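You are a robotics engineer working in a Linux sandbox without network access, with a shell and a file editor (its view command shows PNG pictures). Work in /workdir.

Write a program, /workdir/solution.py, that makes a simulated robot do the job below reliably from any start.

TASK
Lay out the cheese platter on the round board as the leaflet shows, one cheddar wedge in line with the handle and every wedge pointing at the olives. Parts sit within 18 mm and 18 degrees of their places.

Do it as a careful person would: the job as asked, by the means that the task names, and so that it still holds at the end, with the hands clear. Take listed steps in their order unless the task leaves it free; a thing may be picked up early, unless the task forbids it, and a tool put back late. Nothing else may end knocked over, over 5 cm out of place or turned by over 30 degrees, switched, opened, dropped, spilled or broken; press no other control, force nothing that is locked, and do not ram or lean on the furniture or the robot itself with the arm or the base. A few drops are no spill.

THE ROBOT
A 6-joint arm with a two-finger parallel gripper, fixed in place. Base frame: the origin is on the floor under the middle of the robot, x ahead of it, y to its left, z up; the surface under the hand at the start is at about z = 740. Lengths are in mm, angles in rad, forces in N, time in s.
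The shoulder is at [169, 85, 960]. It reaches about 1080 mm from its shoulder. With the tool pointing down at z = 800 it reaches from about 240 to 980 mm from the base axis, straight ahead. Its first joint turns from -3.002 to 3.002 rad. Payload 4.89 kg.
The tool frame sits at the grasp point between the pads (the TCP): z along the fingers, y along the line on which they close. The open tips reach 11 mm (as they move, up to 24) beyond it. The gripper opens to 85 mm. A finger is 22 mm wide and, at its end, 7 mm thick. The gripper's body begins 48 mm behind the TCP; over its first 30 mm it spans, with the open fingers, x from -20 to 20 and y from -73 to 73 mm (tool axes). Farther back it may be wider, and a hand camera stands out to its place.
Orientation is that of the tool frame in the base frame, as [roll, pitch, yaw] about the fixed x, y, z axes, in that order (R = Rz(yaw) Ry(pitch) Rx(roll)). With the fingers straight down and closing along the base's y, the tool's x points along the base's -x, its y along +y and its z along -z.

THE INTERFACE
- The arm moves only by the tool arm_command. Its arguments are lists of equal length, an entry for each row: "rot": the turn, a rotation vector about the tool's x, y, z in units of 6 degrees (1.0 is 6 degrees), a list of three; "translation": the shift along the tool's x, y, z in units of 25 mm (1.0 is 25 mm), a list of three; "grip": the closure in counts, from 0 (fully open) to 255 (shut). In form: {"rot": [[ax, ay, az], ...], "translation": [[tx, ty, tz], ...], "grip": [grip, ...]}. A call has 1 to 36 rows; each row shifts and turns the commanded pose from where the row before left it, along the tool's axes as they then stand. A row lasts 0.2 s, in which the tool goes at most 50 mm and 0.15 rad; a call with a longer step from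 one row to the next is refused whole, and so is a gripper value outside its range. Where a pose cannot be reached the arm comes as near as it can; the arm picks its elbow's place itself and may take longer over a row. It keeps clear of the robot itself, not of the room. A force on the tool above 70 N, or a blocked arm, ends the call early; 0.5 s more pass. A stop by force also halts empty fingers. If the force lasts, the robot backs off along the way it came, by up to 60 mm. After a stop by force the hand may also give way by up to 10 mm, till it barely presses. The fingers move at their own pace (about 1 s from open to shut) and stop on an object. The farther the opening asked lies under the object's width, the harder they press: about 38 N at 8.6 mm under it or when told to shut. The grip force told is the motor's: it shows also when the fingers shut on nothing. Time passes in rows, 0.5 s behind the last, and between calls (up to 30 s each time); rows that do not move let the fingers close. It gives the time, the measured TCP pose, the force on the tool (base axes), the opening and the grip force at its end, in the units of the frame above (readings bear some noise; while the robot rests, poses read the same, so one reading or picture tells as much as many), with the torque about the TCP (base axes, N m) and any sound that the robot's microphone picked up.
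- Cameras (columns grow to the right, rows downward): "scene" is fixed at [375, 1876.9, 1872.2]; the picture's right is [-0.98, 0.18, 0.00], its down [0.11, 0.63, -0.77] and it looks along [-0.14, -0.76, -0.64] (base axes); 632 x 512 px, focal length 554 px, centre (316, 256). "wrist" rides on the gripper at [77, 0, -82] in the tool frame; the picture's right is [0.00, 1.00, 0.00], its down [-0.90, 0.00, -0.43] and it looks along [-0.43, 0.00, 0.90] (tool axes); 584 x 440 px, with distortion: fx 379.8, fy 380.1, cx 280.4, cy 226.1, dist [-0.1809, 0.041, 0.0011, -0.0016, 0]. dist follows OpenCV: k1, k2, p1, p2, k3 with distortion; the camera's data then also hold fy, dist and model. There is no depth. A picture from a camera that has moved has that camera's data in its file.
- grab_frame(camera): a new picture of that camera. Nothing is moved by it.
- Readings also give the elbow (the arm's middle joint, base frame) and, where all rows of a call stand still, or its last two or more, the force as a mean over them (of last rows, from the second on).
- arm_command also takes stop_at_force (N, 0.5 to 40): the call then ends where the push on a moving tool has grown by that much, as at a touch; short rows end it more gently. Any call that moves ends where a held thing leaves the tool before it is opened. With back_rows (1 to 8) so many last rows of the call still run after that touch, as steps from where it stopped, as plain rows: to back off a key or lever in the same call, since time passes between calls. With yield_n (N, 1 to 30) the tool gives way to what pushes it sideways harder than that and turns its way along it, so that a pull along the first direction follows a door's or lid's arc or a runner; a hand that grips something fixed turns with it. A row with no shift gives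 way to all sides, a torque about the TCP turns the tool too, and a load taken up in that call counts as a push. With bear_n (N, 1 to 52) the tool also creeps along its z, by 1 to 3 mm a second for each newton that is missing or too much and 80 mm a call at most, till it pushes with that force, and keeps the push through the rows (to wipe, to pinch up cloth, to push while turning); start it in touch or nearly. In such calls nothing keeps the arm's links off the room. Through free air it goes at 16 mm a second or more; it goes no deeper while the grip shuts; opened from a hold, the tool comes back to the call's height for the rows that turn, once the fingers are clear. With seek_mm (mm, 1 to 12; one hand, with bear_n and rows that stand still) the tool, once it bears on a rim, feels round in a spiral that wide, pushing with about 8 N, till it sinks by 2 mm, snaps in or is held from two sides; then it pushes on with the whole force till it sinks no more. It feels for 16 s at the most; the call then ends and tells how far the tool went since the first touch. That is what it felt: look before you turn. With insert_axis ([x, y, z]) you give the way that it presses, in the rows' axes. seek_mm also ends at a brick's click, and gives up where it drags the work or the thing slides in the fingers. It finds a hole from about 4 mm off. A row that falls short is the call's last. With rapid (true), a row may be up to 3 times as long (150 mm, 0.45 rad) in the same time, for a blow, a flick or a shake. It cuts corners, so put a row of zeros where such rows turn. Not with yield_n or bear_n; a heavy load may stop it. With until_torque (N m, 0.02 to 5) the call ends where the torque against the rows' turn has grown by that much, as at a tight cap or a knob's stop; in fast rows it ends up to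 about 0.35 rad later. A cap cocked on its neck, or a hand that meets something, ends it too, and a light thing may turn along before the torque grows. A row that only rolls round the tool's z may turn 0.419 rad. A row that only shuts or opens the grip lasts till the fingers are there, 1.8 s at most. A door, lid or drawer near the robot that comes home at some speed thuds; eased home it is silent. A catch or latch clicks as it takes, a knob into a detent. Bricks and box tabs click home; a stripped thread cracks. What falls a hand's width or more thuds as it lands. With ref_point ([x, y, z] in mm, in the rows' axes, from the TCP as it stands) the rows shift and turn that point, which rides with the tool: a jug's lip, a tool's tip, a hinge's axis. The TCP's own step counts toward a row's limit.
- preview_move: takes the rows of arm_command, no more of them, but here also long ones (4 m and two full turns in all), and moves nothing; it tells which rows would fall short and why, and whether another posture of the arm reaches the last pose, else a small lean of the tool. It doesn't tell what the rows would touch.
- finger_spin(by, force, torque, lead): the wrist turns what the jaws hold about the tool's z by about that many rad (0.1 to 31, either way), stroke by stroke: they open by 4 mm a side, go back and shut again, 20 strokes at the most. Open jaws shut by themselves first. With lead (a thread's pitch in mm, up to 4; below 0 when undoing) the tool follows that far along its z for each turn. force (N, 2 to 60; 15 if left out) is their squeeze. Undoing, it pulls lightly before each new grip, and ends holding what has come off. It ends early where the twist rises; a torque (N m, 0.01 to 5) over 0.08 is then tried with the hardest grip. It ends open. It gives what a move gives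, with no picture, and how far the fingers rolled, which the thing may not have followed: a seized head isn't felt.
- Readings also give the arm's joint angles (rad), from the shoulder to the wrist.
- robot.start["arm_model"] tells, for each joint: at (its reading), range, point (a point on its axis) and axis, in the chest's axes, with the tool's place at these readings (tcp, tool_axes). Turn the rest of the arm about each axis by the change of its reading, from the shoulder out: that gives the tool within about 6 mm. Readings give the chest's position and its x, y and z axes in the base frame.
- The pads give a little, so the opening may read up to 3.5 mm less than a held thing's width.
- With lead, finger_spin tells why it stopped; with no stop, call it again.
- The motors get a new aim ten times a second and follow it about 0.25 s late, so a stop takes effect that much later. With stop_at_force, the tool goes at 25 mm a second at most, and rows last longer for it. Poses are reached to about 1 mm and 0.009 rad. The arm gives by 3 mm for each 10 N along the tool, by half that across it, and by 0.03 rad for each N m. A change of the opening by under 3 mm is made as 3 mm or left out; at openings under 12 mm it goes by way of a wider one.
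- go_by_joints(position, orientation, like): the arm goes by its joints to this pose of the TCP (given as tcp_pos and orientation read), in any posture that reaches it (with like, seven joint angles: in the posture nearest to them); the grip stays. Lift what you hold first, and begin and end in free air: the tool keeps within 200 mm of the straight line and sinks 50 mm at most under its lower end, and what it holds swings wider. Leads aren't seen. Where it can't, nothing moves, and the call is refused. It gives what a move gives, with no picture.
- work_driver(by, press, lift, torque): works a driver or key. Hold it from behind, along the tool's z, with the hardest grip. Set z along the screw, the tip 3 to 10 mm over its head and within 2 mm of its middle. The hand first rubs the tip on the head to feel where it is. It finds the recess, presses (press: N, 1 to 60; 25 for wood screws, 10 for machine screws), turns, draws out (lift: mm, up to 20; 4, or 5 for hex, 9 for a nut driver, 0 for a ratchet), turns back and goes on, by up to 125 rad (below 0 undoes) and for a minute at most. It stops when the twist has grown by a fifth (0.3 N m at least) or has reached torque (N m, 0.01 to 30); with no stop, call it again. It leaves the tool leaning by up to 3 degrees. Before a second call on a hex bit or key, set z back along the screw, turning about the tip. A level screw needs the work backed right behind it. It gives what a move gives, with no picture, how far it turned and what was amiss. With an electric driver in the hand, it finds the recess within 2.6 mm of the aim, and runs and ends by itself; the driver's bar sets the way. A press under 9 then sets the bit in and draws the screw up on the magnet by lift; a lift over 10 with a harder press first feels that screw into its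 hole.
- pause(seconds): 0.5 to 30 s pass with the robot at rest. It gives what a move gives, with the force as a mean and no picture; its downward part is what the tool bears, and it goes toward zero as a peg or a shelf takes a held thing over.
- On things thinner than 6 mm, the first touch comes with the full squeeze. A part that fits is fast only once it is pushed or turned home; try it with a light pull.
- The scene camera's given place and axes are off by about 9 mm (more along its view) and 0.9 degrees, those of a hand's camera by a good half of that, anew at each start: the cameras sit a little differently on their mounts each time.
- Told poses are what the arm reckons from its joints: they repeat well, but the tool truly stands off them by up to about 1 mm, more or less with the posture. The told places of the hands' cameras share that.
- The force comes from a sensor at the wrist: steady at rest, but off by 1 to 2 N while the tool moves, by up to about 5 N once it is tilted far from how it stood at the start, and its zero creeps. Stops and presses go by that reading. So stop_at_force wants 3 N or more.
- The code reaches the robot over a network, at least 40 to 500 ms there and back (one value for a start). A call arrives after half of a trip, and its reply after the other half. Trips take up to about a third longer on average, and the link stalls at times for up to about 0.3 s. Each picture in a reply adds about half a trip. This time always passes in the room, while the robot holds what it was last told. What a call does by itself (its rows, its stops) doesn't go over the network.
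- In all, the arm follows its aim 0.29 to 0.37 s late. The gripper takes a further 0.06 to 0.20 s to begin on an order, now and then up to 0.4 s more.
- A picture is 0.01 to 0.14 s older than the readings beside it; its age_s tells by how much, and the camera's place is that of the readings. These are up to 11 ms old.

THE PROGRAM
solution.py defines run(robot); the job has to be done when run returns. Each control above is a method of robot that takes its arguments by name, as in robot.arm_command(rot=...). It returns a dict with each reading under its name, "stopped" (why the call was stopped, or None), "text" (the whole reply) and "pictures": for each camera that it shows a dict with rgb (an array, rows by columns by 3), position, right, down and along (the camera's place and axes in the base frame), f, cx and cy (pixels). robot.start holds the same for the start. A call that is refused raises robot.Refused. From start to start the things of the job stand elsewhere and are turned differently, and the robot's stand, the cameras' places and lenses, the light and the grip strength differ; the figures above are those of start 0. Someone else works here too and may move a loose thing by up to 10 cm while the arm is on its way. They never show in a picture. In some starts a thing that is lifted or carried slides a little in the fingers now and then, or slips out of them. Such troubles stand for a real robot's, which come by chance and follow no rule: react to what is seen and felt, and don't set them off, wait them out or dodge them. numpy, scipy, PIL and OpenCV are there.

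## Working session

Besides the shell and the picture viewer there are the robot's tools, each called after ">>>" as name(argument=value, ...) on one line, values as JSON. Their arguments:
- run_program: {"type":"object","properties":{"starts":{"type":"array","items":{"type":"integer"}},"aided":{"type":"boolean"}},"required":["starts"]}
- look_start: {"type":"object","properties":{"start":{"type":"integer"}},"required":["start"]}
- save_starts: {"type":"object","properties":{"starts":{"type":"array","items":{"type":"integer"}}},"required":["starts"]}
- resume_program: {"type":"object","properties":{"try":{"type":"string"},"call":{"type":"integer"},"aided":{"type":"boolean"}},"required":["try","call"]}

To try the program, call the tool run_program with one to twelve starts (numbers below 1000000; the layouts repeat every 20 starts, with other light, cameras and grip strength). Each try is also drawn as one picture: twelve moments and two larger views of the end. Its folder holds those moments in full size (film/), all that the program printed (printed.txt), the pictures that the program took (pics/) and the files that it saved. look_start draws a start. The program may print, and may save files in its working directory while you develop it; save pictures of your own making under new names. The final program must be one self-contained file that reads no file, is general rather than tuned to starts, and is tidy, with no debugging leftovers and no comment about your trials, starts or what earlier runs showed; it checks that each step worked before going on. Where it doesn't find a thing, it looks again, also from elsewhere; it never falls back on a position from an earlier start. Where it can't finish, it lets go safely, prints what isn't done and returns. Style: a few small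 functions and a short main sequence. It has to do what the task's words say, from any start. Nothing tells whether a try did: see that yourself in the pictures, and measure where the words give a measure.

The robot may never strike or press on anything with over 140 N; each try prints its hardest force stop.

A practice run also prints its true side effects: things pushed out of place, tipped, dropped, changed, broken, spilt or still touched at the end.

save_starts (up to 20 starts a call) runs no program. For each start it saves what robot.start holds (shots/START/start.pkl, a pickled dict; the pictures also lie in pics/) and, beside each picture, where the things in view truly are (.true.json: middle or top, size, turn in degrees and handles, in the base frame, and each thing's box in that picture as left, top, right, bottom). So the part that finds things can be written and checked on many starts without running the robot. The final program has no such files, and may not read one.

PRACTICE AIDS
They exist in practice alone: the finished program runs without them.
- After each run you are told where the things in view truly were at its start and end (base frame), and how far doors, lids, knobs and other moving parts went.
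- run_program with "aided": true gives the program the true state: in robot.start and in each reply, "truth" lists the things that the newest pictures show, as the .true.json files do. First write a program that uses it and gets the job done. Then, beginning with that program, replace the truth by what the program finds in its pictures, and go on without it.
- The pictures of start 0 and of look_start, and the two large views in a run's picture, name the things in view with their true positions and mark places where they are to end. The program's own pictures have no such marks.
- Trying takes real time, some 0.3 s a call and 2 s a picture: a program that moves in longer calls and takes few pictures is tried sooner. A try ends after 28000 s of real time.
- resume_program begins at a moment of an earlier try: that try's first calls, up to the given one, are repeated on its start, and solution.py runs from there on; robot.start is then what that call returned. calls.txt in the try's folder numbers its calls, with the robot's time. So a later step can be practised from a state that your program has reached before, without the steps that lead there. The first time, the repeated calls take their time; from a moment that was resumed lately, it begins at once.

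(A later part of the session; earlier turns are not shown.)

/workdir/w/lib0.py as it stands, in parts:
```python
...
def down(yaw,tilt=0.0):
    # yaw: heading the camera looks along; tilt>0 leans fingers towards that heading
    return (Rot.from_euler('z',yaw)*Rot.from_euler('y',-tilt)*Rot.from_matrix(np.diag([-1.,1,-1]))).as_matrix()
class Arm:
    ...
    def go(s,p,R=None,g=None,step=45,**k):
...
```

```bash
cd /workdir; ls -R runs/003_start0; cat runs/003_start0/calls.txt; python3 - <<'E'
import cv2,glob,numpy as np
f=sorted(glob.glob('runs/003_start0/pics/*wrist.png'))
print(f)
im=[cv2.imread(x) for x in f][-6:]
cv2.imwrite('w/a.png',np.vstack([np.hstack([cv2.rotate(i,cv2.ROTATE_180) for i in im[:3]]),np.hstack([cv2.rotate(i,cv2.ROTATE_180) for i in im[3:]])]))
E
```

```text
runs/003_start0:
calls.txt
film
film.png
out.pkl
pics
printed.txt
solution.py

runs/003_start0/film:
00_0s.png
01_0s.png
02_6s.png
03_6s.png
04_6s.png
05_6s.png
06_11s.png
07_11s.png
08_11s.png
09_11s.png
10_13s.png
11_13s.png

runs/003_start0/pics:
000_scene.json
000_scene.png
000_wrist.json
000_wrist.png
002_wrist.json
002_wrist.png
004_wrist.json
004_wrist.png
007_wrist.json
007_wrist.png
009_wrist.json
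009_wrist.png
012_wrist.json
012_wrist.png
014_wrist.json
014_wrist.png
1 2.0 s arm_command
2 2.2 s grab_frame
3 4.1 s arm_command
4 4.2 s grab_frame
5 5.5 s arm_command
6 5.7 s grab_frame
7 8.2 s arm_command
8 8.3 s grab_frame
9 11.2 s arm_command
10 11.3 s grab_frame
11 13.1 s arm_command
12 13.2 s grab_frame
['runs/003_start0/pics/000_wrist.png', 'runs/003_start0/pics/002_wrist.png', 'runs/003_start0/pics/004_wrist.png', 'runs/003_start0/pics/007_wrist.png', 'runs/003_start0/pics/009_wrist.png', 'runs/003_start0/pics/012_wrist.png', 'runs/003_start0/pics/014_wrist.png']
```

View /workdir/w/a.png

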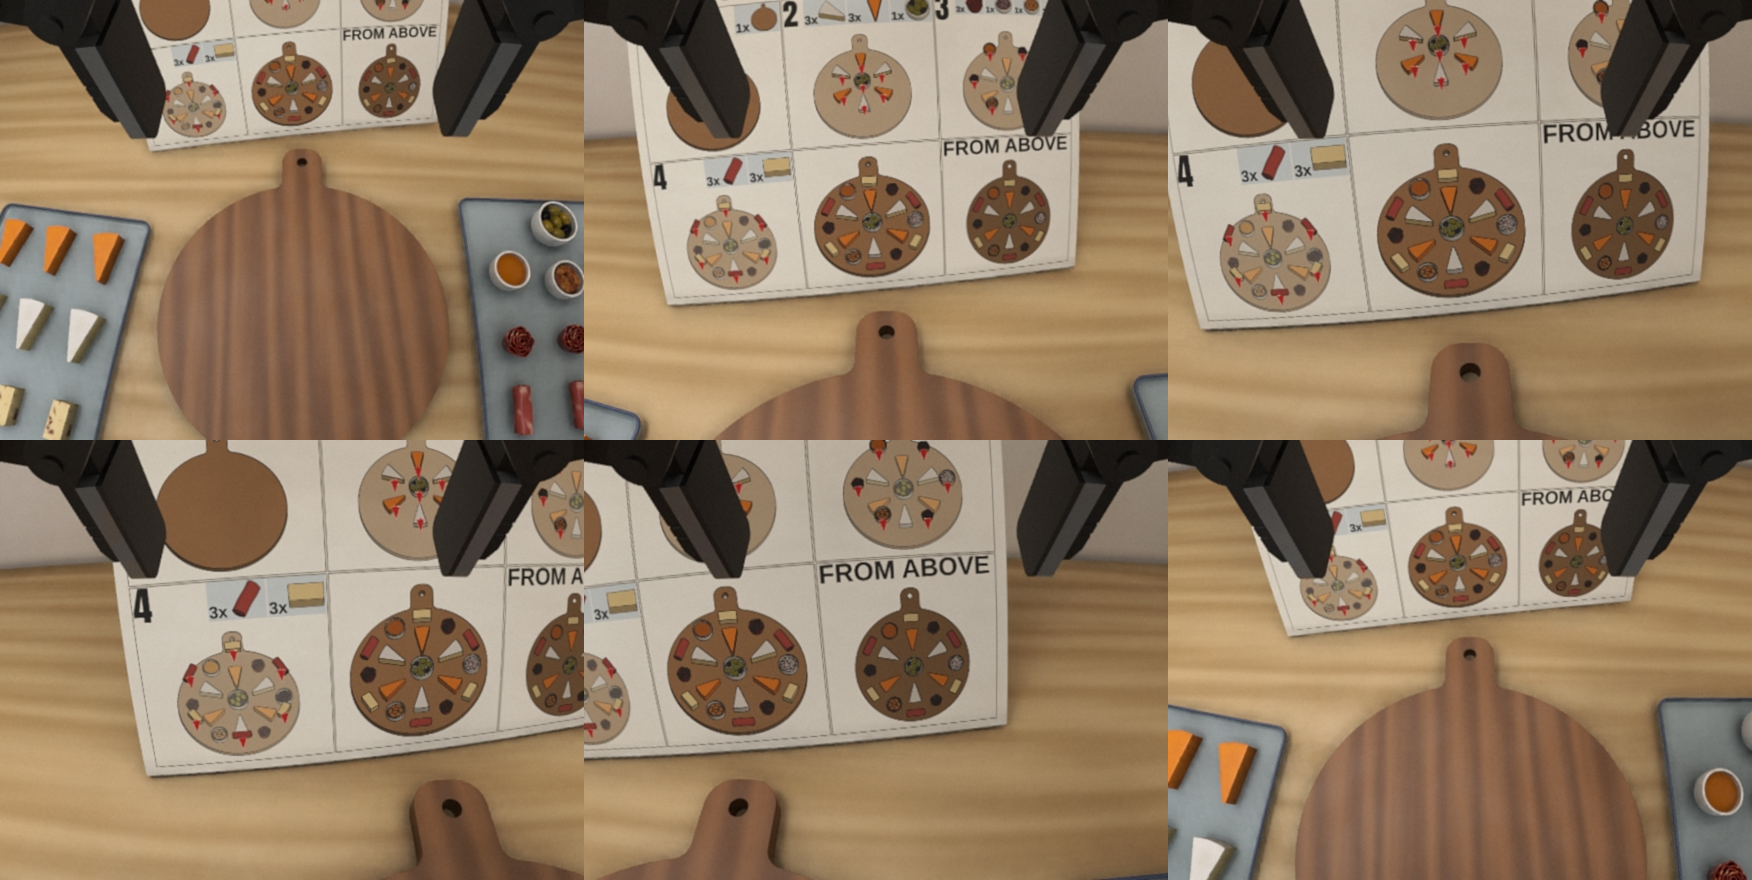

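View /workdir/runs/003_start0/film.png

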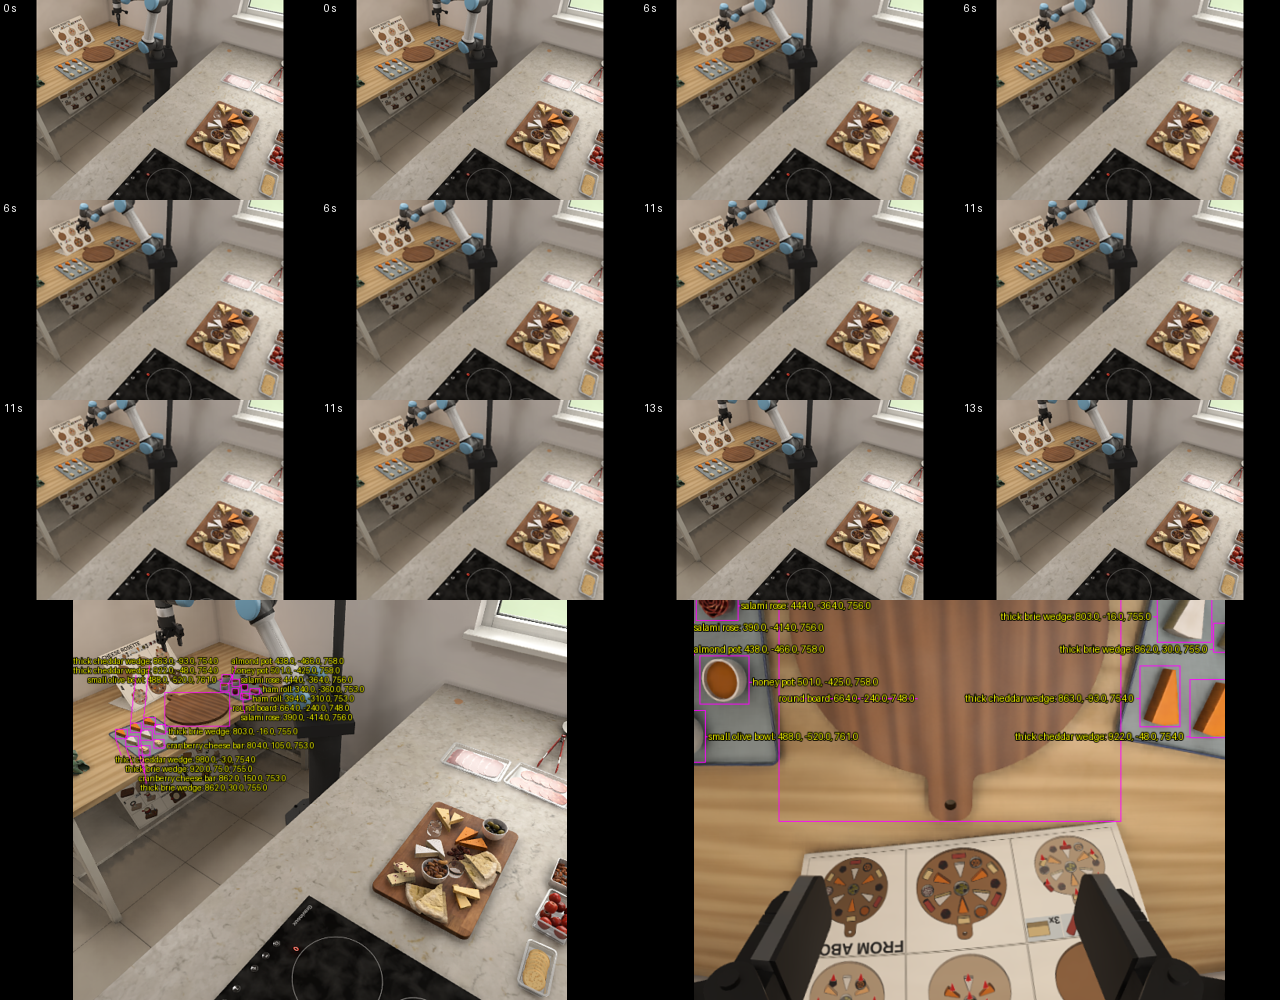

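```bash
cd /workdir; cat > w/cam.py <<'E'
import numpy as np, cv2
def K(p): return np.array([[p['f'],0,p['cx']],[0,p.get('fy',p['f']),p['cy']],[0,0,1.]])
def A(p): return np.array([p['right'],p['down'],p['along']],float)
def D(p): return np.array(p.get('dist',np.zeros(5)),float)
def rays(p,uv):
    n=cv2.undistortPointsIter(np.array(uv,float).reshape(-1,1,2),K(p),D(p),None,None,(3,40,1e-9)).reshape(-1,2)
    return np.c_[n,np.ones(len(n))]@A(p)
def proj(p,X):
    X=np.asarray(X,float); c=(X-p['position'])@A(p).T
    x=c[...,0]/c[...,2];y=c[...,1]/c[...,2];k1,k2,p1,p2,k3=D(p);r=x*x+y*y
    g=1+k1*r+k2*r*r+k3*r**3
    return np.stack([p['f']*(x*g+2*p1*x*y+p2*(r+2*x*x))+p['cx'],p.get('fy',p['f'])*(y*g+p1*(r+2*y*y)+2*p2*x*y)+p['cy']],-1)
def tri(ps,uvs):
    M=0;b=0
    for p,uv in zip(ps,uvs):
        d=rays(p,[uv])[0];d/=np.linalg.norm(d);Q=np.eye(3)-np.outer(d,d);M=M+Q;b=b+Q@p['position']
    return np.linalg.solve(M,b)
def warp(p,o,u,v,w,h,s,interp=cv2.INTER_CUBIC):
    g=np.mgrid[0:int(h*s),0:int(w*s)]/s
    X=o+g[1][...,None]*u+g[0][...,None]*v
    uv=proj(p,X).astype(np.float32)
    return cv2.remap(p['rgb'],uv[...,0],uv[...,1],interp)
E
python3 - <<'E'
import sys;sys.path.insert(0,'w')
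from cam import *
import pickle
o=[r['pictures']['wrist'] for r in pickle.load(open('runs/003_start0/out.pkl','rb'))]
s=cv2.SIFT_create()
F=[s.detectAndCompute(cv2.cvtColor(p['rgb'],cv2.COLOR_RGB2GRAY),None) for p in o]
P=[]
for i,j in[(3,4),(2,3),(2,4),(1,4),(1,3)]:
    for m,n in cv2.BFMatcher().knnMatch(F[i][1],F[j][1],2):
        if m.distance<.6*n.distance:
            a,b=F[i][0][m.queryIdx].pt,F[j][0][m.trainIdx].pt
            X=tri([o[i],o[j]],[a,b])
            if np.linalg.norm(proj(o[i],X)-a)<1.5 and 765<X[2]<1100:P.append(X)
P=np.array(P);print(len(P))
for it in range(5):
    c=P.mean(0);n=np.linalg.svd(P-c)[2][2];r=(P-c)@n;P=P[abs(r)<2.5*r.std()]
n*=np.sign(n[2]);print(c,n,r.std(),len(P))
u=np.cross([0,0,1],n);u/=np.linalg.norm(u);v=np.cross(u,n);print(u,v)
O=c-u*220-v*230
cv2.imwrite('w/a.png',np.hstack([warp(o[i],O,u,v,440,340,2)[...,::-1] for i in(1,4)]))
pickle.dump((O,u,v,n),open('w/plane.pkl','wb'));print(O)
E
```

```text
610
[ 868.91484603 -425.03315649  834.92124091] [-0.67801553  0.53692237  0.50200529] 0.8118098264324033 571
[-0.62081672 -0.78395574  0.        ] [-0.39354993  0.31165328 -0.86486455]
[1096.01100752 -324.24314709 1033.84008729]
```

View /workdir/w/a.png

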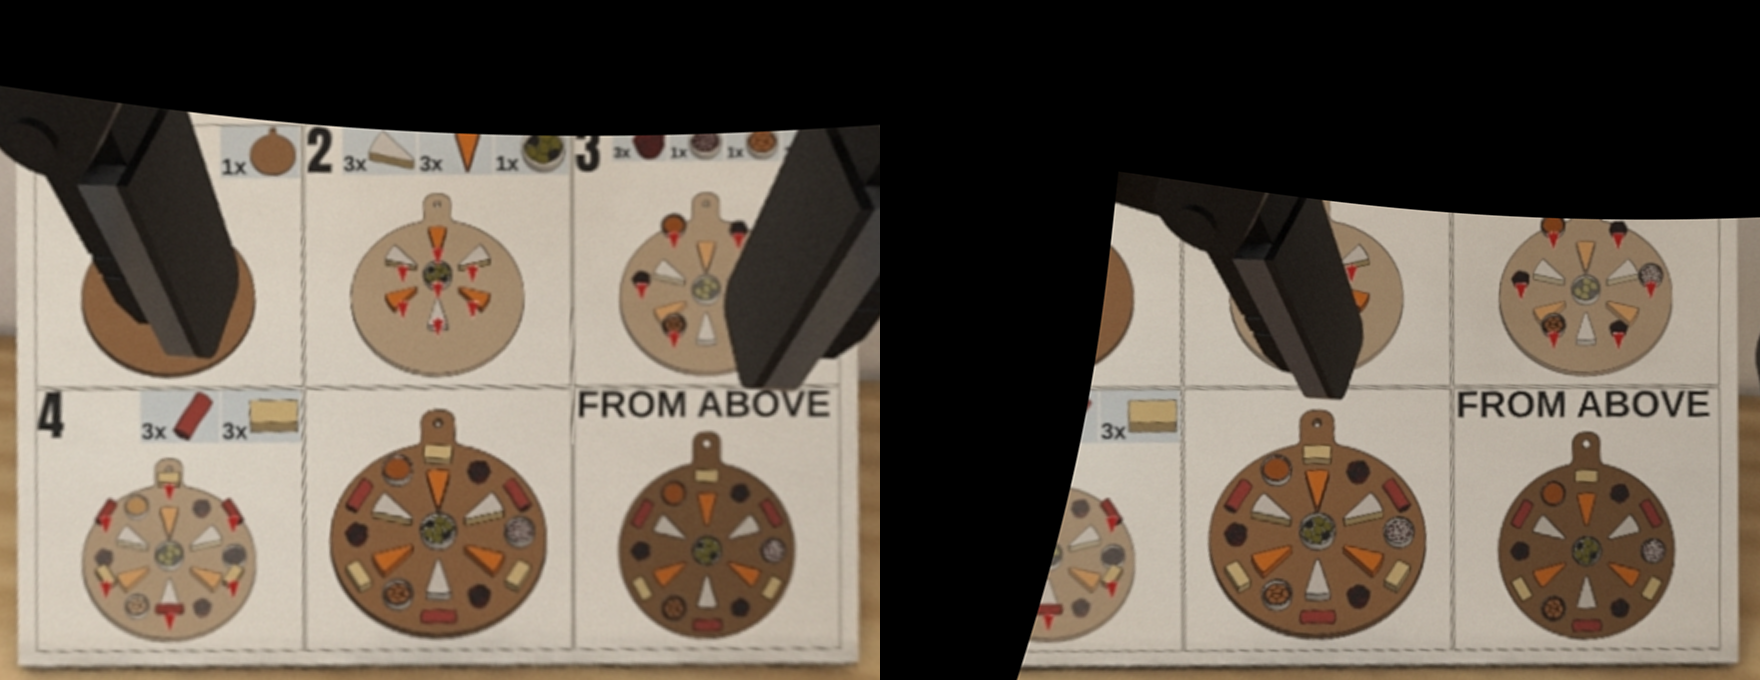

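```bash
cd /workdir; cat w/lib0.py > solution.py; cat >> solution.py <<'E'
def run(robot):
    a=Arm(robot)
    O=np.array([1096.0,-324.2,1033.8]);u=np.array([-0.6208,-0.784,0]);v=np.array([-0.3935,0.3117,-0.8649]);n=np.array([-0.678,0.5369,0.502])
    h=np.arctan2(-n[1],-n[0])
    out=[]
    def shot(x,y,dist):
        R=down(h,np.radians(34.5)); cam=O+u*x+v*y+n*dist
        a.go(cam-R@np.array([77,0,-82.]),R)
        out.append(robot.grab_frame(camera='wrist'))
    a.go([640,-220,1100],down(h))
    shot(220,150,380); shot(220,70,260); shot(353,110,160); shot(353,262,155); shot(220,255,155); shot(85,255,155); shot(220,110,160); shot(220,150,380)
    pickle.dump(out,open('out.pkl','wb'))
E
```

```text
(no output)
```

>>> run_program(starts=[0], aided=true)

```text
start 0: the program ran to its end; ended at 18 s after 17 calls; force stops 0; side effects: none; picture: runs/004_start0/film.png
truly, at the start (base frame, mm): round board middle [664.0, -240.0, 748.0], turned -135.0 degrees; small olive bowl middle [488.0, -520.0, 761.0], turned -137.0 degrees; thick cheddar wedge middle [980.0, -3.0, 754.0], turned -52.0 degrees; thick brie wedge middle [920.0, 75.0, 755.0], turned -49.0 degrees; cranberry cheese bar middle [862.0, 150.0, 753.0], turned -137.0 degrees; ham roll middle [394.0, -310.0, 753.0], turned -140.0 degrees; honey pot middle [501.0, -425.0, 758.0], turned -137.0 degrees; salami rose middle [444.0, -364.0, 756.0], turned -137.0 degrees; thick cheddar wedge middle [922.0, -48.0, 754.0], turned -48.0 degrees; thick brie wedge middle [862.0, 30.0, 755.0], turned -52.0 degrees; cranberry cheese bar middle [804.0, 105.0, 753.0], turned -141.0 degrees; ham roll middle [340.0, -360.0, 753.0], turned -137.0 degrees; almond pot middle [438.0, -466.0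, 758.0], turned -137.0 degrees; salami rose middle [390.0, -414.0, 756.0], turned -87.0 degrees; thick cheddar wedge middle [863.0, -93.0, 754.0], turned -44.0 degrees; thick brie wedge middle [803.0, -16.0, 755.0], turned -55.0 degrees
truly, at the end (base frame, mm): round board middle [664.0, -240.0, 748.0], turned -135.0 degrees; small olive bowl middle [488.0, -520.0, 761.0], turned -137.0 degrees; thick cheddar wedge middle [980.0, -3.0, 754.0], turned -52.0 degrees; thick brie wedge middle [920.0, 75.0, 755.0], turned -49.0 degrees; cranberry cheese bar middle [862.0, 150.0, 753.0], turned -137.0 degrees; ham roll middle [394.0, -310.0, 753.0], turned -140.0 degrees; honey pot middle [501.0, -425.0, 758.0], turned -137.0 degrees; salami rose middle [444.0, -364.0, 756.0], turned -137.0 degrees; thick cheddar wedge middle [922.0, -48.0, 754.0], turned -48.0 degrees; thick brie wedge middle [862.0, 30.0, 755.0], turned -52.0 degrees; cranberry cheese bar middle [804.0, 105.0, 753.0], turned -141.0 degrees; ham roll middle [340.0, -360.0, 753.0], turned -137.0 degrees; almond pot middle [438.0, -466.0, 758.0], turned -137.0 degrees; salami rose middle [390.0, -414.0, 756.0], turned -87.0 degrees; thick cheddar wedge middle [863.0, -93.0, 754.0], turned -44.0 degrees; thick brie wedge middle [803.0, -16.0, 755.0], turned -55.0 degrees
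go [ 640. -220. 1100.] -> [ 640.1 -219.5 1099.7] err [ 0.1  0.5 -0.3] [-0.07  0.06 -0.22] None t 2.0 F [0.5, -0.2, -0.6] w 85.1 0.1 []
go [ 728.9 -314.1 1070.9] -> [ 728.8 -314.1 1071.8] err [-0.1  0.   0.9] [0.27 0.31 0.37] None t 3.8 F [-0.5, -0.3, 0.2] w 85.1 0.1 []
go [ 841.8 -403.5 1079.8] -> [ 841.9 -403.3 1080.7] err [0.1 0.2 0.9] [-0.15 -0.31 -0.17] None t 5.7 F [0.1, -0.1, 0.7] w 85.1 0.1 []
go [ 811.3 -549.   995. ] -> [ 811.4 -549.5  995.3] err [ 0.1 -0.5  0.3] [ 0.03 -0.23  0.01] None t 7.6 F [-0.4, -0.5, 1.0] w 85.1 0.1 []
go [ 754.8 -504.3  861. ] -> [ 754.4 -504.5  860.6] err [-0.4 -0.2 -0.4] [-0.05  0.05  0.02] None t 9.4 F [-0.5, -0.7, 0.2] w 85.1 0.2 []
go [ 840.2 -402.2  867.1] -> [ 839.9 -401.9  866.4] err [-0.3  0.3 -0.7] [-0.1   0.31 -0.23] None t 11.1 F [-0.1, -0.9, 0.8] w 85.1 0.2 []
go [ 924.  -296.4  867.1] -> [ 924.5 -295.7  868.1] err [0.5 0.7 1. ] [-0.08 -0.22  0.41] None t 12.9 F [-0.5, -0.3, 0.2] w 85.1 0.0 []
go [ 893.8 -444.7  995. ] -> [ 892.8 -445.4  994.3] err [-1.  -0.7 -0.7] [ 0.12  0.28 -0.1 ] None t 15.2 F [-0.4, -0.4, 0.8] w 85.1 0.1 []
go [ 728.9 -314.1 1070.9] -> [ 728.7 -314.1 1070.3] err [-0.2  0.  -0.6] [-0.22 -0.33  0.03] None t 17.3 F [-0.5, -1.1, 0.3] w 85.1 0.1 []
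```

```bash
cd /workdir; python3 - <<'E'
import sys;sys.path.insert(0,'w')
from cam import *
import pickle
o=[r['pictures']['wrist'] for r in pickle.load(open('runs/004_start0/out.pkl','rb'))]
O,u,v,n=pickle.load(open('w/plane.pkl','rb'))
im=[cv2.rotate(p['rgb'][...,::-1],cv2.ROTATE_180) for p in o]
cv2.imwrite('w/a.png',np.vstack([np.hstack(im[:3]),np.hstack([im[4],im[5],im[6]])]))
cv2.imwrite('w/b.png',warp(o[3],O+u*298+v*210,u,v,110,115,10)[...,::-1])
E
```

```text
(no output)
```

View /workdir/w/a.png

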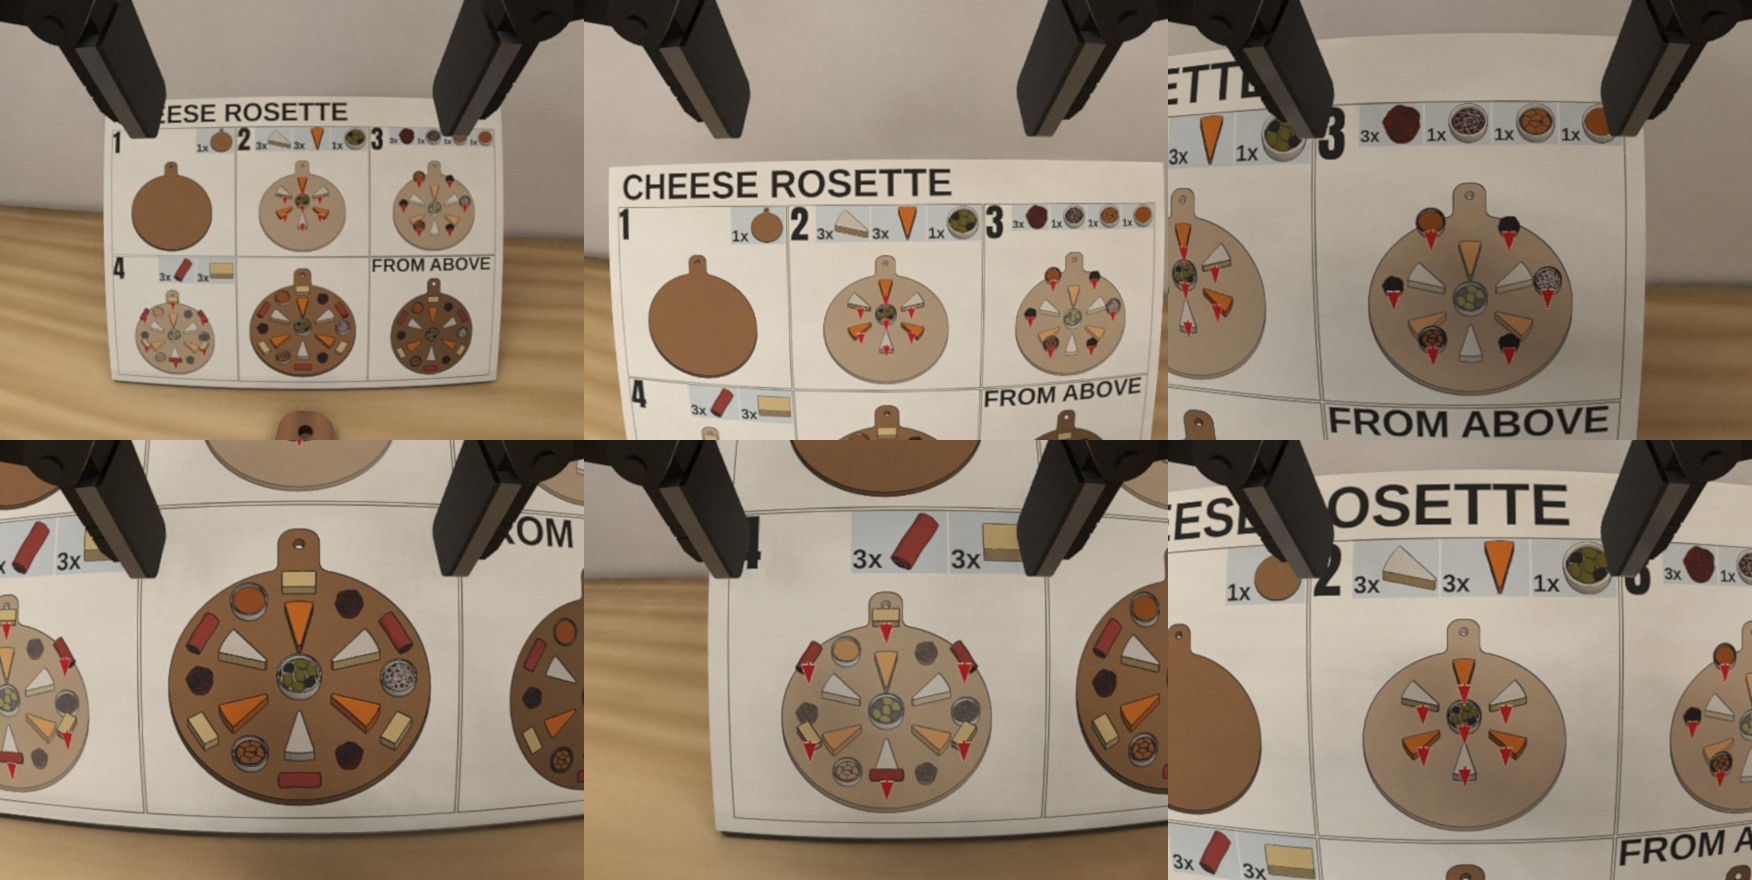

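View /workdir/w/b.png

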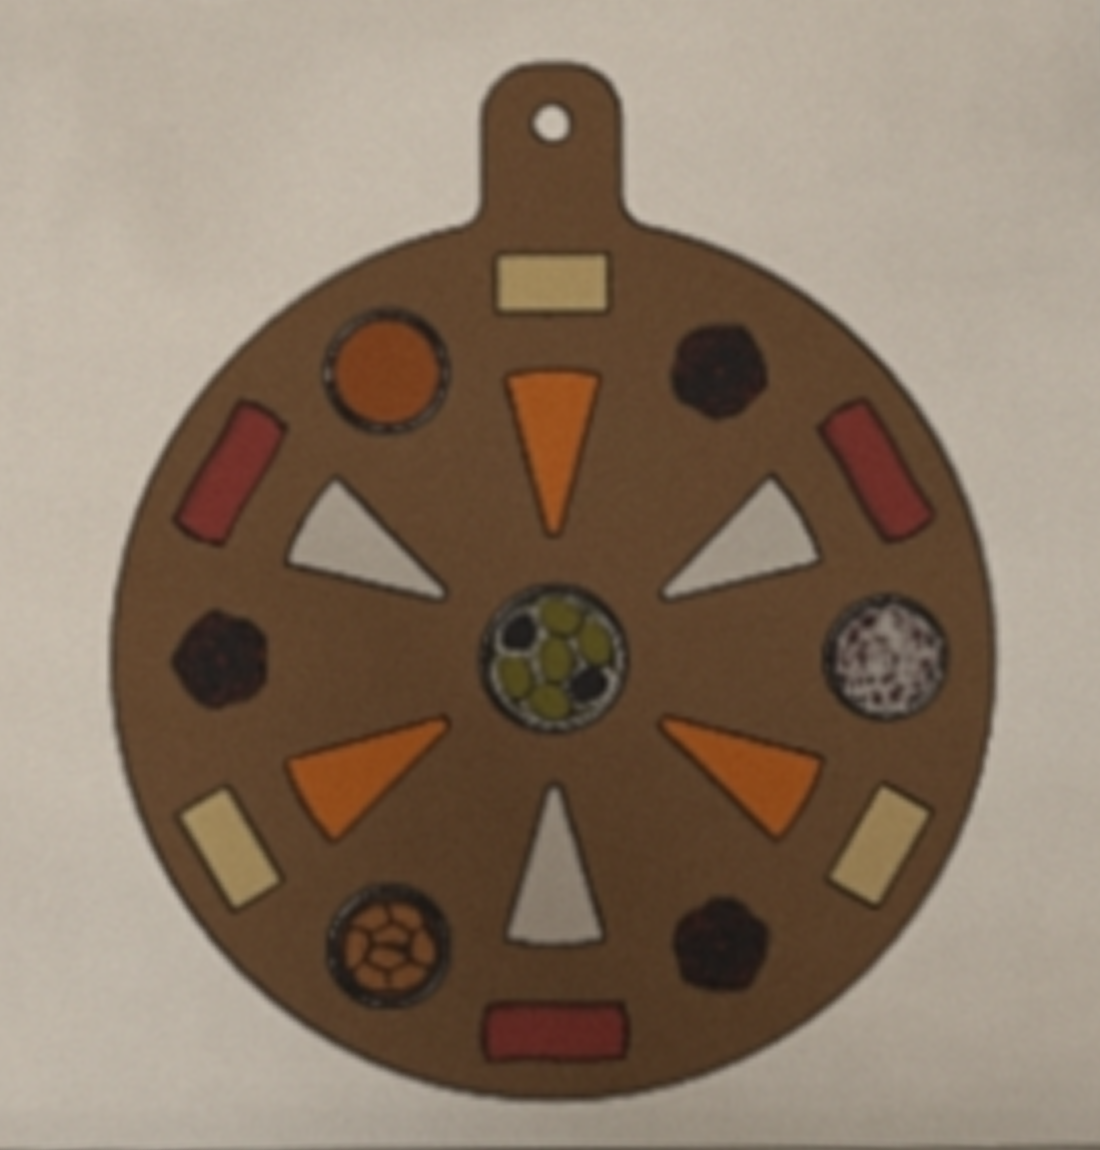

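```bash
cd /workdir; pip list 2>/dev/null | head -40; python3 - <<'E'
import json,pickle,numpy as np
for i in range(20):
    t=json.load(open(f'/workdir/shots/{i}/pics/000_scene.true.json'))['things']
    s=pickle.load(open(f'shots/{i}/start.pkl','rb'))
    m=s['arm_model']; ax=np.array(m['point'][0])+s['chest position']
    r=sorted([(round(np.hypot(*(np.array(x['centre'][:2])-ax[:2]))),x['name'][:9],x['centre'][:2],x['yaw']) for x in t])
    print(i,ax.round(),r[0][:3],r[-3][:2],r[-2][:2],r[-1], set(x['foot_top_z'][0] for x in t))
E
```

```text
0 [ 60.  -0. 960.] (455, 'ham roll', [394.0, -310.0]) (863, 'thick bri') (863, 'thick che') (920, 'thick che', [980.0, -3.0], -52.0) {744.0, 740.0}
1 [ 60.  -0. 960.] (415, 'ham roll', [389.0, -253.0]) (897, 'thick che') (909, 'thick bri') (959, 'thick che', [1014.0, 98.0], -51.0) {744.0, 740.0}
2 [ 60.   0. 960.] (448, 'ham roll', [361.0, -332.0]) (911, 'thick bri') (911, 'thick che') (967, 'thick che', [1027.0, 25.0], -50.0) {744.0, 740.0}
3 [ 60.   0. 960.] (501, 'ham roll', [425.0, -343.0]) (961, 'thick bri') (975, 'thick che') (1026, 'thick che', [1085.0, 58.0], -43.0) {744.0, 740.0}
4 [ 60.   0. 960.] (403, 'ham roll', [353.0, -277.0]) (822, 'thick bri') (839, 'thick che') (889, 'thick che', [948.0, 51.0], -41.0) {744.0, 740.0}
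5 [ 60.   0. 960.] (450, 'ham roll', [384.0, -313.0]) (873, 'thick che') (875, 'thick bri') (931, 'thick che', [991.0, -13.0], -54.0) {744.0, 740.0}
6 [ 60.   0. 960.] (341, 'ham roll', [258.0, -278.0]) (761, 'thick bri') (769, 'thick che') (823, 'thick che', [882.0, 33.0], -46.0) {744.0, 740.0}
7 [ 60.  -0. 960.] (411, 'ham roll', [334.0, -307.0]) (876, 'thick che') (883, 'thick bri') (935, 'thick che', [993.0, 69.0], -51.0) {744.0, 740.0}
8 [ 60.  -0. 960.] (276, 'ham roll', [335.0, -15.0]) (749, 'thick che') (758, 'thick bri') (808, 'thick che', [535.0, 654.0], -2.0) {744.0, 740.0}
9 [ 60.  -0. 960.] (334, 'ham roll', [326.0, -202.0]) (836, 'thick bri') (856, 'thick che') (904, 'thick che', [955.0, 126.0], -35.0) {744.0, 740.0}
10 [ 60.  -0. 960.] (436, 'ham roll', [385.0, -291.0]) (894, 'thick bri') (915, 'thick che') (964, 'thick che', [1022.0, 60.0], -39.0) {744.0, 740.0}
11 [ 60.   0. 960.] (471, 'ham roll', [342.0, -377.0]) (823, 'thick bri') (857, 'thick che') (899, 'thick che', [959.0, -15.0], -38.0) {744.0, 740.0}
12 [ 60.  -0. 960.] (391, 'ham roll', [360.0, -251.0]) (922, 'thick bri') (935, 'thick che') (986, 'thick che', [1038.0, 128.0], -39.0) {744.0, 740.0}
13 [ 60.   0. 960.] (335, 'ham roll', [290.0, -244.0]) (798, 'thick bri') (806, 'thick che') (860, 'thick che', [915.0, 92.0], -42.0) {744.0, 740.0}
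14 [ 60.   0. 960.] (285, 'ham roll', [344.0, 27.0]) (833, 'thick che') (841, 'thick bri') (894, 'thick che', [549.0, 748.0], 2.0) {744.0, 740.0}
15 [ 60.  -0. 960.] (402, 'ham roll', [334.0, -294.0]) (871, 'thick che') (873, 'thick bri') (929, 'thick che', [986.0, 67.0], -48.0) {744.0, 740.0}
16 [ 60.   0. 960.] (410, 'ham roll', [322.0, -315.0]) (774, 'thick bri') (795, 'thick che') (843, 'thick che', [903.0, -1.0], -43.0) {744.0, 740.0}
17 [ 60.   0. 960.] (392, 'ham roll', [341.0, -273.0]) (817, 'thick bri') (842, 'thick che') (888, 'thick che', [946.0, 63.0], -37.0) {744.0, 740.0}
18 [ 60.   0. 960.] (407, 'ham roll', [372.0, -261.0]) (898, 'thick che') (903, 'thick bri') (957, 'thick che', [1012.0, 95.0], -48.0) {744.0, 740.0}
19 [ 60.  -0. 960.] (343, 'ham roll', [283.0, -261.0]) (805, 'thick bri') (835, 'thick che') (880, 'thick che', [933.0, 105.0], -31.0) {744.0, 740.0}
```

```bash
cd /workdir; python3 - <<'E'
import json,numpy as np
for i in (0,1,2,3,8,10):
    t=json.load(open(f'/workdir/shots/{i}/pics/000_scene.true.json'))['things']
    b=t[0];h=np.radians(b['yaw']+90);d=np.array([np.cos(h),np.sin(h)]);l=np.array([-d[1],d[0]]);c=np.array(b['centre'][:2])-28.5*d
    print(i,[(x['name'].replace('thick ','')[:4],round((x['centre'][:2]-c)@d),round((x['centre'][:2]-c)@l),round(x['yaw']-b['yaw'])) for x in sorted(t[1:],key=lambda x:x['name'])])
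E
cat w/lib0.py > solution.py; cat >> solution.py <<'E'
def run(robot):
    a=Arm(robot)
    T=robot.start['truth']
    h=np.radians(-45); d=np.array([np.cos(h),np.sin(h),0]); l=np.array([-d[1],d[0],0])
    c=np.array([664,-240,0])-28.5*d; Z=np.array([0,0,1.])
    out=[]
    def shot(tag):
        r=robot.grab_frame(camera='wrist'); out.append((tag,a.last['gripper_width'],a.p.copy(),a.R.copy(),r['pictures']['wrist']))
    def grip(g):
        a.g=g; a.last=robot.arm_command(rot=[[0,0,0]],translation=[[0,0,0]],grip=[g]); r=a.last
        print('  grip',g,r['gripper_width'],r['grip_force'],r['force'],r['tcp_pos'],r['clock'],r['stopped']); return r
    a.go(c+Z*900,down(h))
    for g in (0,60,120,180,220,255):
        grip(g); 
        if g in(0,120,180,255):
            shot('grip%d'%g)
            a.go(c+Z*795); r=a.go(c+Z*755,step=3,stop_at_force=4); print(r['text'] if g==0 else ''); a.go(c+Z*900)
    def thing(n,k=0): return [t for t in T if n in t['name']][k]
    for n,k,off,w,slot,r in (('cheddar',2,0,24,0,77),('brie',2,0,27,60,77),('bar',1,90,22,0,140),('ham',0,90,22,60,140),('rose',0,90,34,90,124),('honey',0,90,46,30,124)):
        t=thing(n,k); y=np.radians(t['yaw']+off); p=np.array(t['centre']); wedge=off==0
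        if wedge: p=p+6*np.array([np.cos(y),np.sin(y),0])
        p[2]=744+27
        g=int((85-w-20)*3)
        a.go(p+Z*70,down(y),g=g); shot(n+' hover')
        a.go(p,step=10,stop_at_force=5); shot(n+' at')
        g=int((85-w-9)*3)
        while g<255:
            rr=grip(g); g+=10
            if rr['grip_force']>4: break
        a.go(p+Z*50,step=10); shot(n+' held')
        s=h+np.radians(slot); q=c+(r+6*wedge)*np.array([np.cos(s),np.sin(s),0]); q[2]=756+27
        yy=s if wedge else s+np.pi/2
        if not wedge and abs((yy-h+np.pi)%(2*np.pi)-np.pi)>np.pi/2+.01: yy-=np.pi
        a.go(q+Z*40,down(yy),step=25); shot(n+' carried')
        a.go(q,step=4,stop_at_force=4)
        grip(int((85-w-14)*3)); a.go(q+Z*60,step=20); shot(n+' placed')
    pickle.dump(out,open('out.pkl','wb'))
E
```

```text
0 [('almo', 28, -320, -2), ('cran', -107, 416, -2), ('cran', -116, 343, -6), ('ham ', -113, -240, -5), ('ham ', -116, -314, -2), ('hone', 44, -246, -2), ('sala', -39, -243, -2), ('sala', -42, -317, 48), ('smal', 102, -322, -2), ('brie', -13, 404, 86), ('brie', -22, 331, 83), ('brie', -32, 257, 80), ('ched', 84, 391, 83), ('ched', 75, 318, 87), ('ched', 65, 245, 91)]
1 [('almo', 38, -312, -3), ('cran', -106, 406, -1), ('cran', -113, 332, -5), ('ham ', -102, -230, -6), ('ham ', -107, -304, -3), ('hone', 54, -239, -3), ('sala', -29, -234, -3), ('sala', -33, -308, 47), ('smal', 111, -317, -3), ('brie', -11, 396, 87), ('brie', -18, 322, 84), ('brie', -27, 249, 81), ('ched', 86, 386, 84), ('ched', 79, 312, 88), ('ched', 72, 238, 92)]
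2 [('almo', 24, -327, 1), ('cran', -95, 412, 0), ('cran', -102, 338, -4), ('ham ', -122, -255, -2), ('ham ', -121, -330, 1), ('hone', 34, -253, 1), ('sala', -48, -255, 1), ('sala', -47, -329, 51), ('smal', 97, -326, 1), ('brie', 0, 403, 88), ('brie', -7, 330, 85), ('brie', -13, 255, 82), ('ched', 97, 394, 85), ('ched', 91, 320, 89), ('ched', 84, 247, 93)]
3 [('almo', 27, -337, 2), ('cran', -127, 400, 7), ('cran', -124, 327, 3), ('ham ', -121, -268, -1), ('ham ', -118, -342, 2), ('hone', 36, -262, 2), ('sala', -47, -265, 2), ('sala', -44, -339, 52), ('smal', 100, -333, 2), ('brie', -32, 404, 95), ('brie', -29, 331, 92), ('brie', -26, 257, 89), ('ched', 65, 409, 92), ('ched', 69, 334, 96), ('ched', 72, 261, 100)]
8 [('almo', 28, -317, 8), ('cran', -118, 409, 3), ('cran', -120, 335, -1), ('ham ', -126, -265, 5), ('ham ', -114, -338, 8), ('hone', 30, -242, 8), ('sala', -52, -254, 8), ('sala', -42, -327, 58), ('smal', 102, -306, 8), ('brie', -22, 407, 91), ('brie', -26, 333, 88), ('brie', -28, 259, 85), ('ched', 74, 404, 88), ('ched', 72, 330, 92), ('ched', 70, 256, 96)]
10 [('almo', 21, -332, 10), ('cran', -124, 395, 11), ('cran', -115, 322, 7), ('ham ', -133, -284, 7), ('ham ', -121, -356, 10), ('hone', 21, -257, 10), ('sala', -61, -272, 10), ('sala', -49, -344, 60), ('smal', 94, -320, 10), ('brie', -29, 405, 99), ('brie', -21, 331, 96), ('brie', -13, 258, 93), ('ched', 69, 415, 96), ('ched', 76, 342, 100), ('ched', 84, 268, 104)]
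```

>>> run_program(starts=[0], aided=true)

```text
start 0: the program ran to its end; ended at 186 s after 122 calls; force stops 0; side effects: none; picture: runs/005_start0/film.png
truly, at the start (base frame, mm): round board middle [664.0, -240.0, 748.0], turned -135.0 degrees; small olive bowl middle [488.0, -520.0, 761.0], turned -137.0 degrees; thick cheddar wedge middle [980.0, -3.0, 754.0], turned -52.0 degrees; thick brie wedge middle [920.0, 75.0, 755.0], turned -49.0 degrees; cranberry cheese bar middle [862.0, 150.0, 753.0], turned -137.0 degrees; ham roll middle [394.0, -310.0, 753.0], turned -140.0 degrees; honey pot middle [501.0, -425.0, 758.0], turned -137.0 degrees; salami rose middle [444.0, -364.0, 756.0], turned -137.0 degrees; thick cheddar wedge middle [922.0, -48.0, 754.0], turned -48.0 degrees; thick brie wedge middle [862.0, 30.0, 755.0], turned -52.0 degrees; cranberry cheese bar middle [804.0, 105.0, 753.0], turned -141.0 degrees; ham roll middle [340.0, -360.0, 753.0], turned -137.0 degrees; almond pot middle [438.0, -466.0, 758.0], turned -137.0 degrees; salami rose middle [390.0, -414.0, 756.0], turned -87.0 degrees; thick cheddar wedge middle [863.0, -93.0, 754.0], turned -44.0 degrees; thick brie wedge middle [803.0, -16.0, 755.0], turned -55.0 degrees
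truly, at the end (base frame, mm): round board middle [664.0, -240.0, 748.0], turned -135.0 degrees; small olive bowl middle [488.0, -520.0, 761.0], turned -137.0 degrees; thick cheddar wedge middle [980.0, -3.0, 754.0], turned -52.0 degrees; thick brie wedge middle [920.0, 75.0, 755.0], turned -49.0 degrees; cranberry cheese bar middle [862.0, 150.0, 753.0], turned -137.0 degrees; ham roll middle [779.0, -183.0, 765.0], turned -165.0 degrees; honey pot middle [764.0, -252.0, 770.0], turned 165.0 degrees; salami rose middle [732.0, -131.0, 768.0], turned -135.0 degrees; thick cheddar wedge middle [922.0, -48.0, 754.0], turned -48.0 degrees; thick brie wedge middle [862.0, 30.0, 755.0], turned -52.0 degrees; cranberry cheese bar middle [743.0, -319.0, 765.0], turned -45.0 degrees; ham roll middle [340.0, -360.0, 753.0], turned -137.0 degrees; almond pot middle [438.0, -466.0, 758.0], turned -137.0 degrees; salami rose middle [390.0, -414.0, 756.0], turned -87.0 degrees; thick cheddar wedge middle [698.0, -274.0, 766.0], turned -45.0 degrees; thick brie wedge middle [717.0, -200.0, 767.0], turned 15.0 degrees
31.7 F [0.1, 0.3, -0.6] w 36.1 0.0 []
go [ 444. -364.  841.] -> [ 442.9 -362.7  841.7] err [-1.1  1.3  0.7] [ 0.35  0.04 -0.36] None t 134.6 F [0.2, 0.1, -0.6] w 54.0 0.1 []
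go [ 444. -364.  771.] -> [ 444.9 -364.2  771. ] err [ 0.9 -0.2  0. ] [-0.12  0.13 -0.06] None t 138.4 F [0.5, -0.2, -0.4] w 54.0 0.1 []
  grip 126 42.8 0.0 [0.3, 0.0, -0.4] [444.9, -364.2, 771.0] 139.9 None
  grip 136 40.0 0.1 [0.3, -0.2, -0.5] [444.9, -364.2, 771.0] 141.6 None
  grip 146 36.1 0.1 [0.2, 0.2, -0.3] [444.9, -364.2, 771.0] 143.3 None
  grip 156 33.9 2.0 [0.4, -0.1, 0.0] [444.9, -364.2, 771.1] 145.0 None
  grip 166 33.9 17.7 [0.4, -0.2, -0.4] [444.9, -364.2, 771.2] 146.2 None
go [ 444. -364.  821.] -> [ 443.8 -363.9  820.8] err [-0.2  0.1 -0.2] [0. 0. 0.] None t 148.3 F [0.7, -0.1, -1.9] w 33.9 18.3 []
go [ 731.5 -132.2  823. ] -> [ 731.  -131.3  821.6] err [-0.5  0.9 -1.4] [ 0.06 -0.06 -0.07] None t 152.3 F [0.0, 0.1, -0.8] w 33.9 17.7 []
go [ 731.5 -132.2  783. ] -> [ 732.1 -131.8  783.4] err [0.6 0.4 0.4] [0. 0. 0.] None t 155.4 F [0.1, -0.2, 0.0] w 33.9 17.8 []
  grip 111 48.4 0.2 [0.1, 0.0, -0.8] [732.1, -131.8, 783.4] 156.9 None
go [ 731.5 -132.2  843. ] -> [ 730.8 -132.7  842.5] err [-0.7 -0.5 -0.5] [0. 0. 0.] None t 158.3 F [0.3, 0.1, -1.0] w 48.4 0.0 []
go [ 501. -425.  841.] -> [ 502.1 -426.1  842.5] err [ 1.1 -1.1  1.5] [-0.23 -0.09  0.27] None t 161.5 F [0.6, -0.2, -0.6] w 66.4 0.0 []
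go [ 501. -425.  771.] -> [ 501.8 -425.2  771.6] err [ 0.8 -0.2  0.6] [ 0.    0.   -0.17] None t 165.5 F [0.4, -0.2, -0.1] w 66.4 0.0 []
  grip 90 55.7 0.1 [0.8, -0.4, -0.3] [501.7, -425.0, 770.5] 167.4 None
  grip 100 51.5 0.0 [0.4, 0.1, -0.3] [501.7, -425.0, 770.5] 169.1 None
  grip 110 48.4 0.0 [0.7, -0.3, -0.2] [501.7, -425.0, 770.5] 170.8 None
  grip 120 45.6 0.8 [0.6, -0.2, -0.2] [501.6, -425.0, 770.5] 172.5 None
  grip 130 45.6 11.2 [0.7, -0.2, 0.0] [501.6, -425.0, 770.7] 173.9 None
go [ 501. -425.  821.] -> [ 500.7 -424.2  820.6] err [-0.3  0.8 -0.4] [0. 0. 0.] None t 175.8 F [0.0, -0.1, -1.4] w 45.6 11.6 []
go [ 763.6 -251.9  823. ] -> [ 763.2 -251.2  822.7] err [-0.4  0.7 -0.3] [-0.06  0.23  0.23] None t 179.4 F [0.4, 0.0, -1.3] w 45.6 10.8 []
go [ 763.6 -251.9  783. ] -> [ 764.  -252.5  782.8] err [ 0.4 -0.6 -0.2] [0. 0. 0.] None t 182.5 F [0.1, 0.1, 0.1] w 45.6 11.6 []
  grip 75 60.5 0.2 [0.1, -0.1, -0.2] [764.0, -252.5, 782.8] 183.9 None
go [ 763.6 -251.9  843. ] -> [ 762.8 -252.3  842.6] err [-0.8 -0.4 -0.4] [0. 0. 0.] None t 185.5 F [0.5, -0.1, -0.9] w 60.5 0.0 []
```

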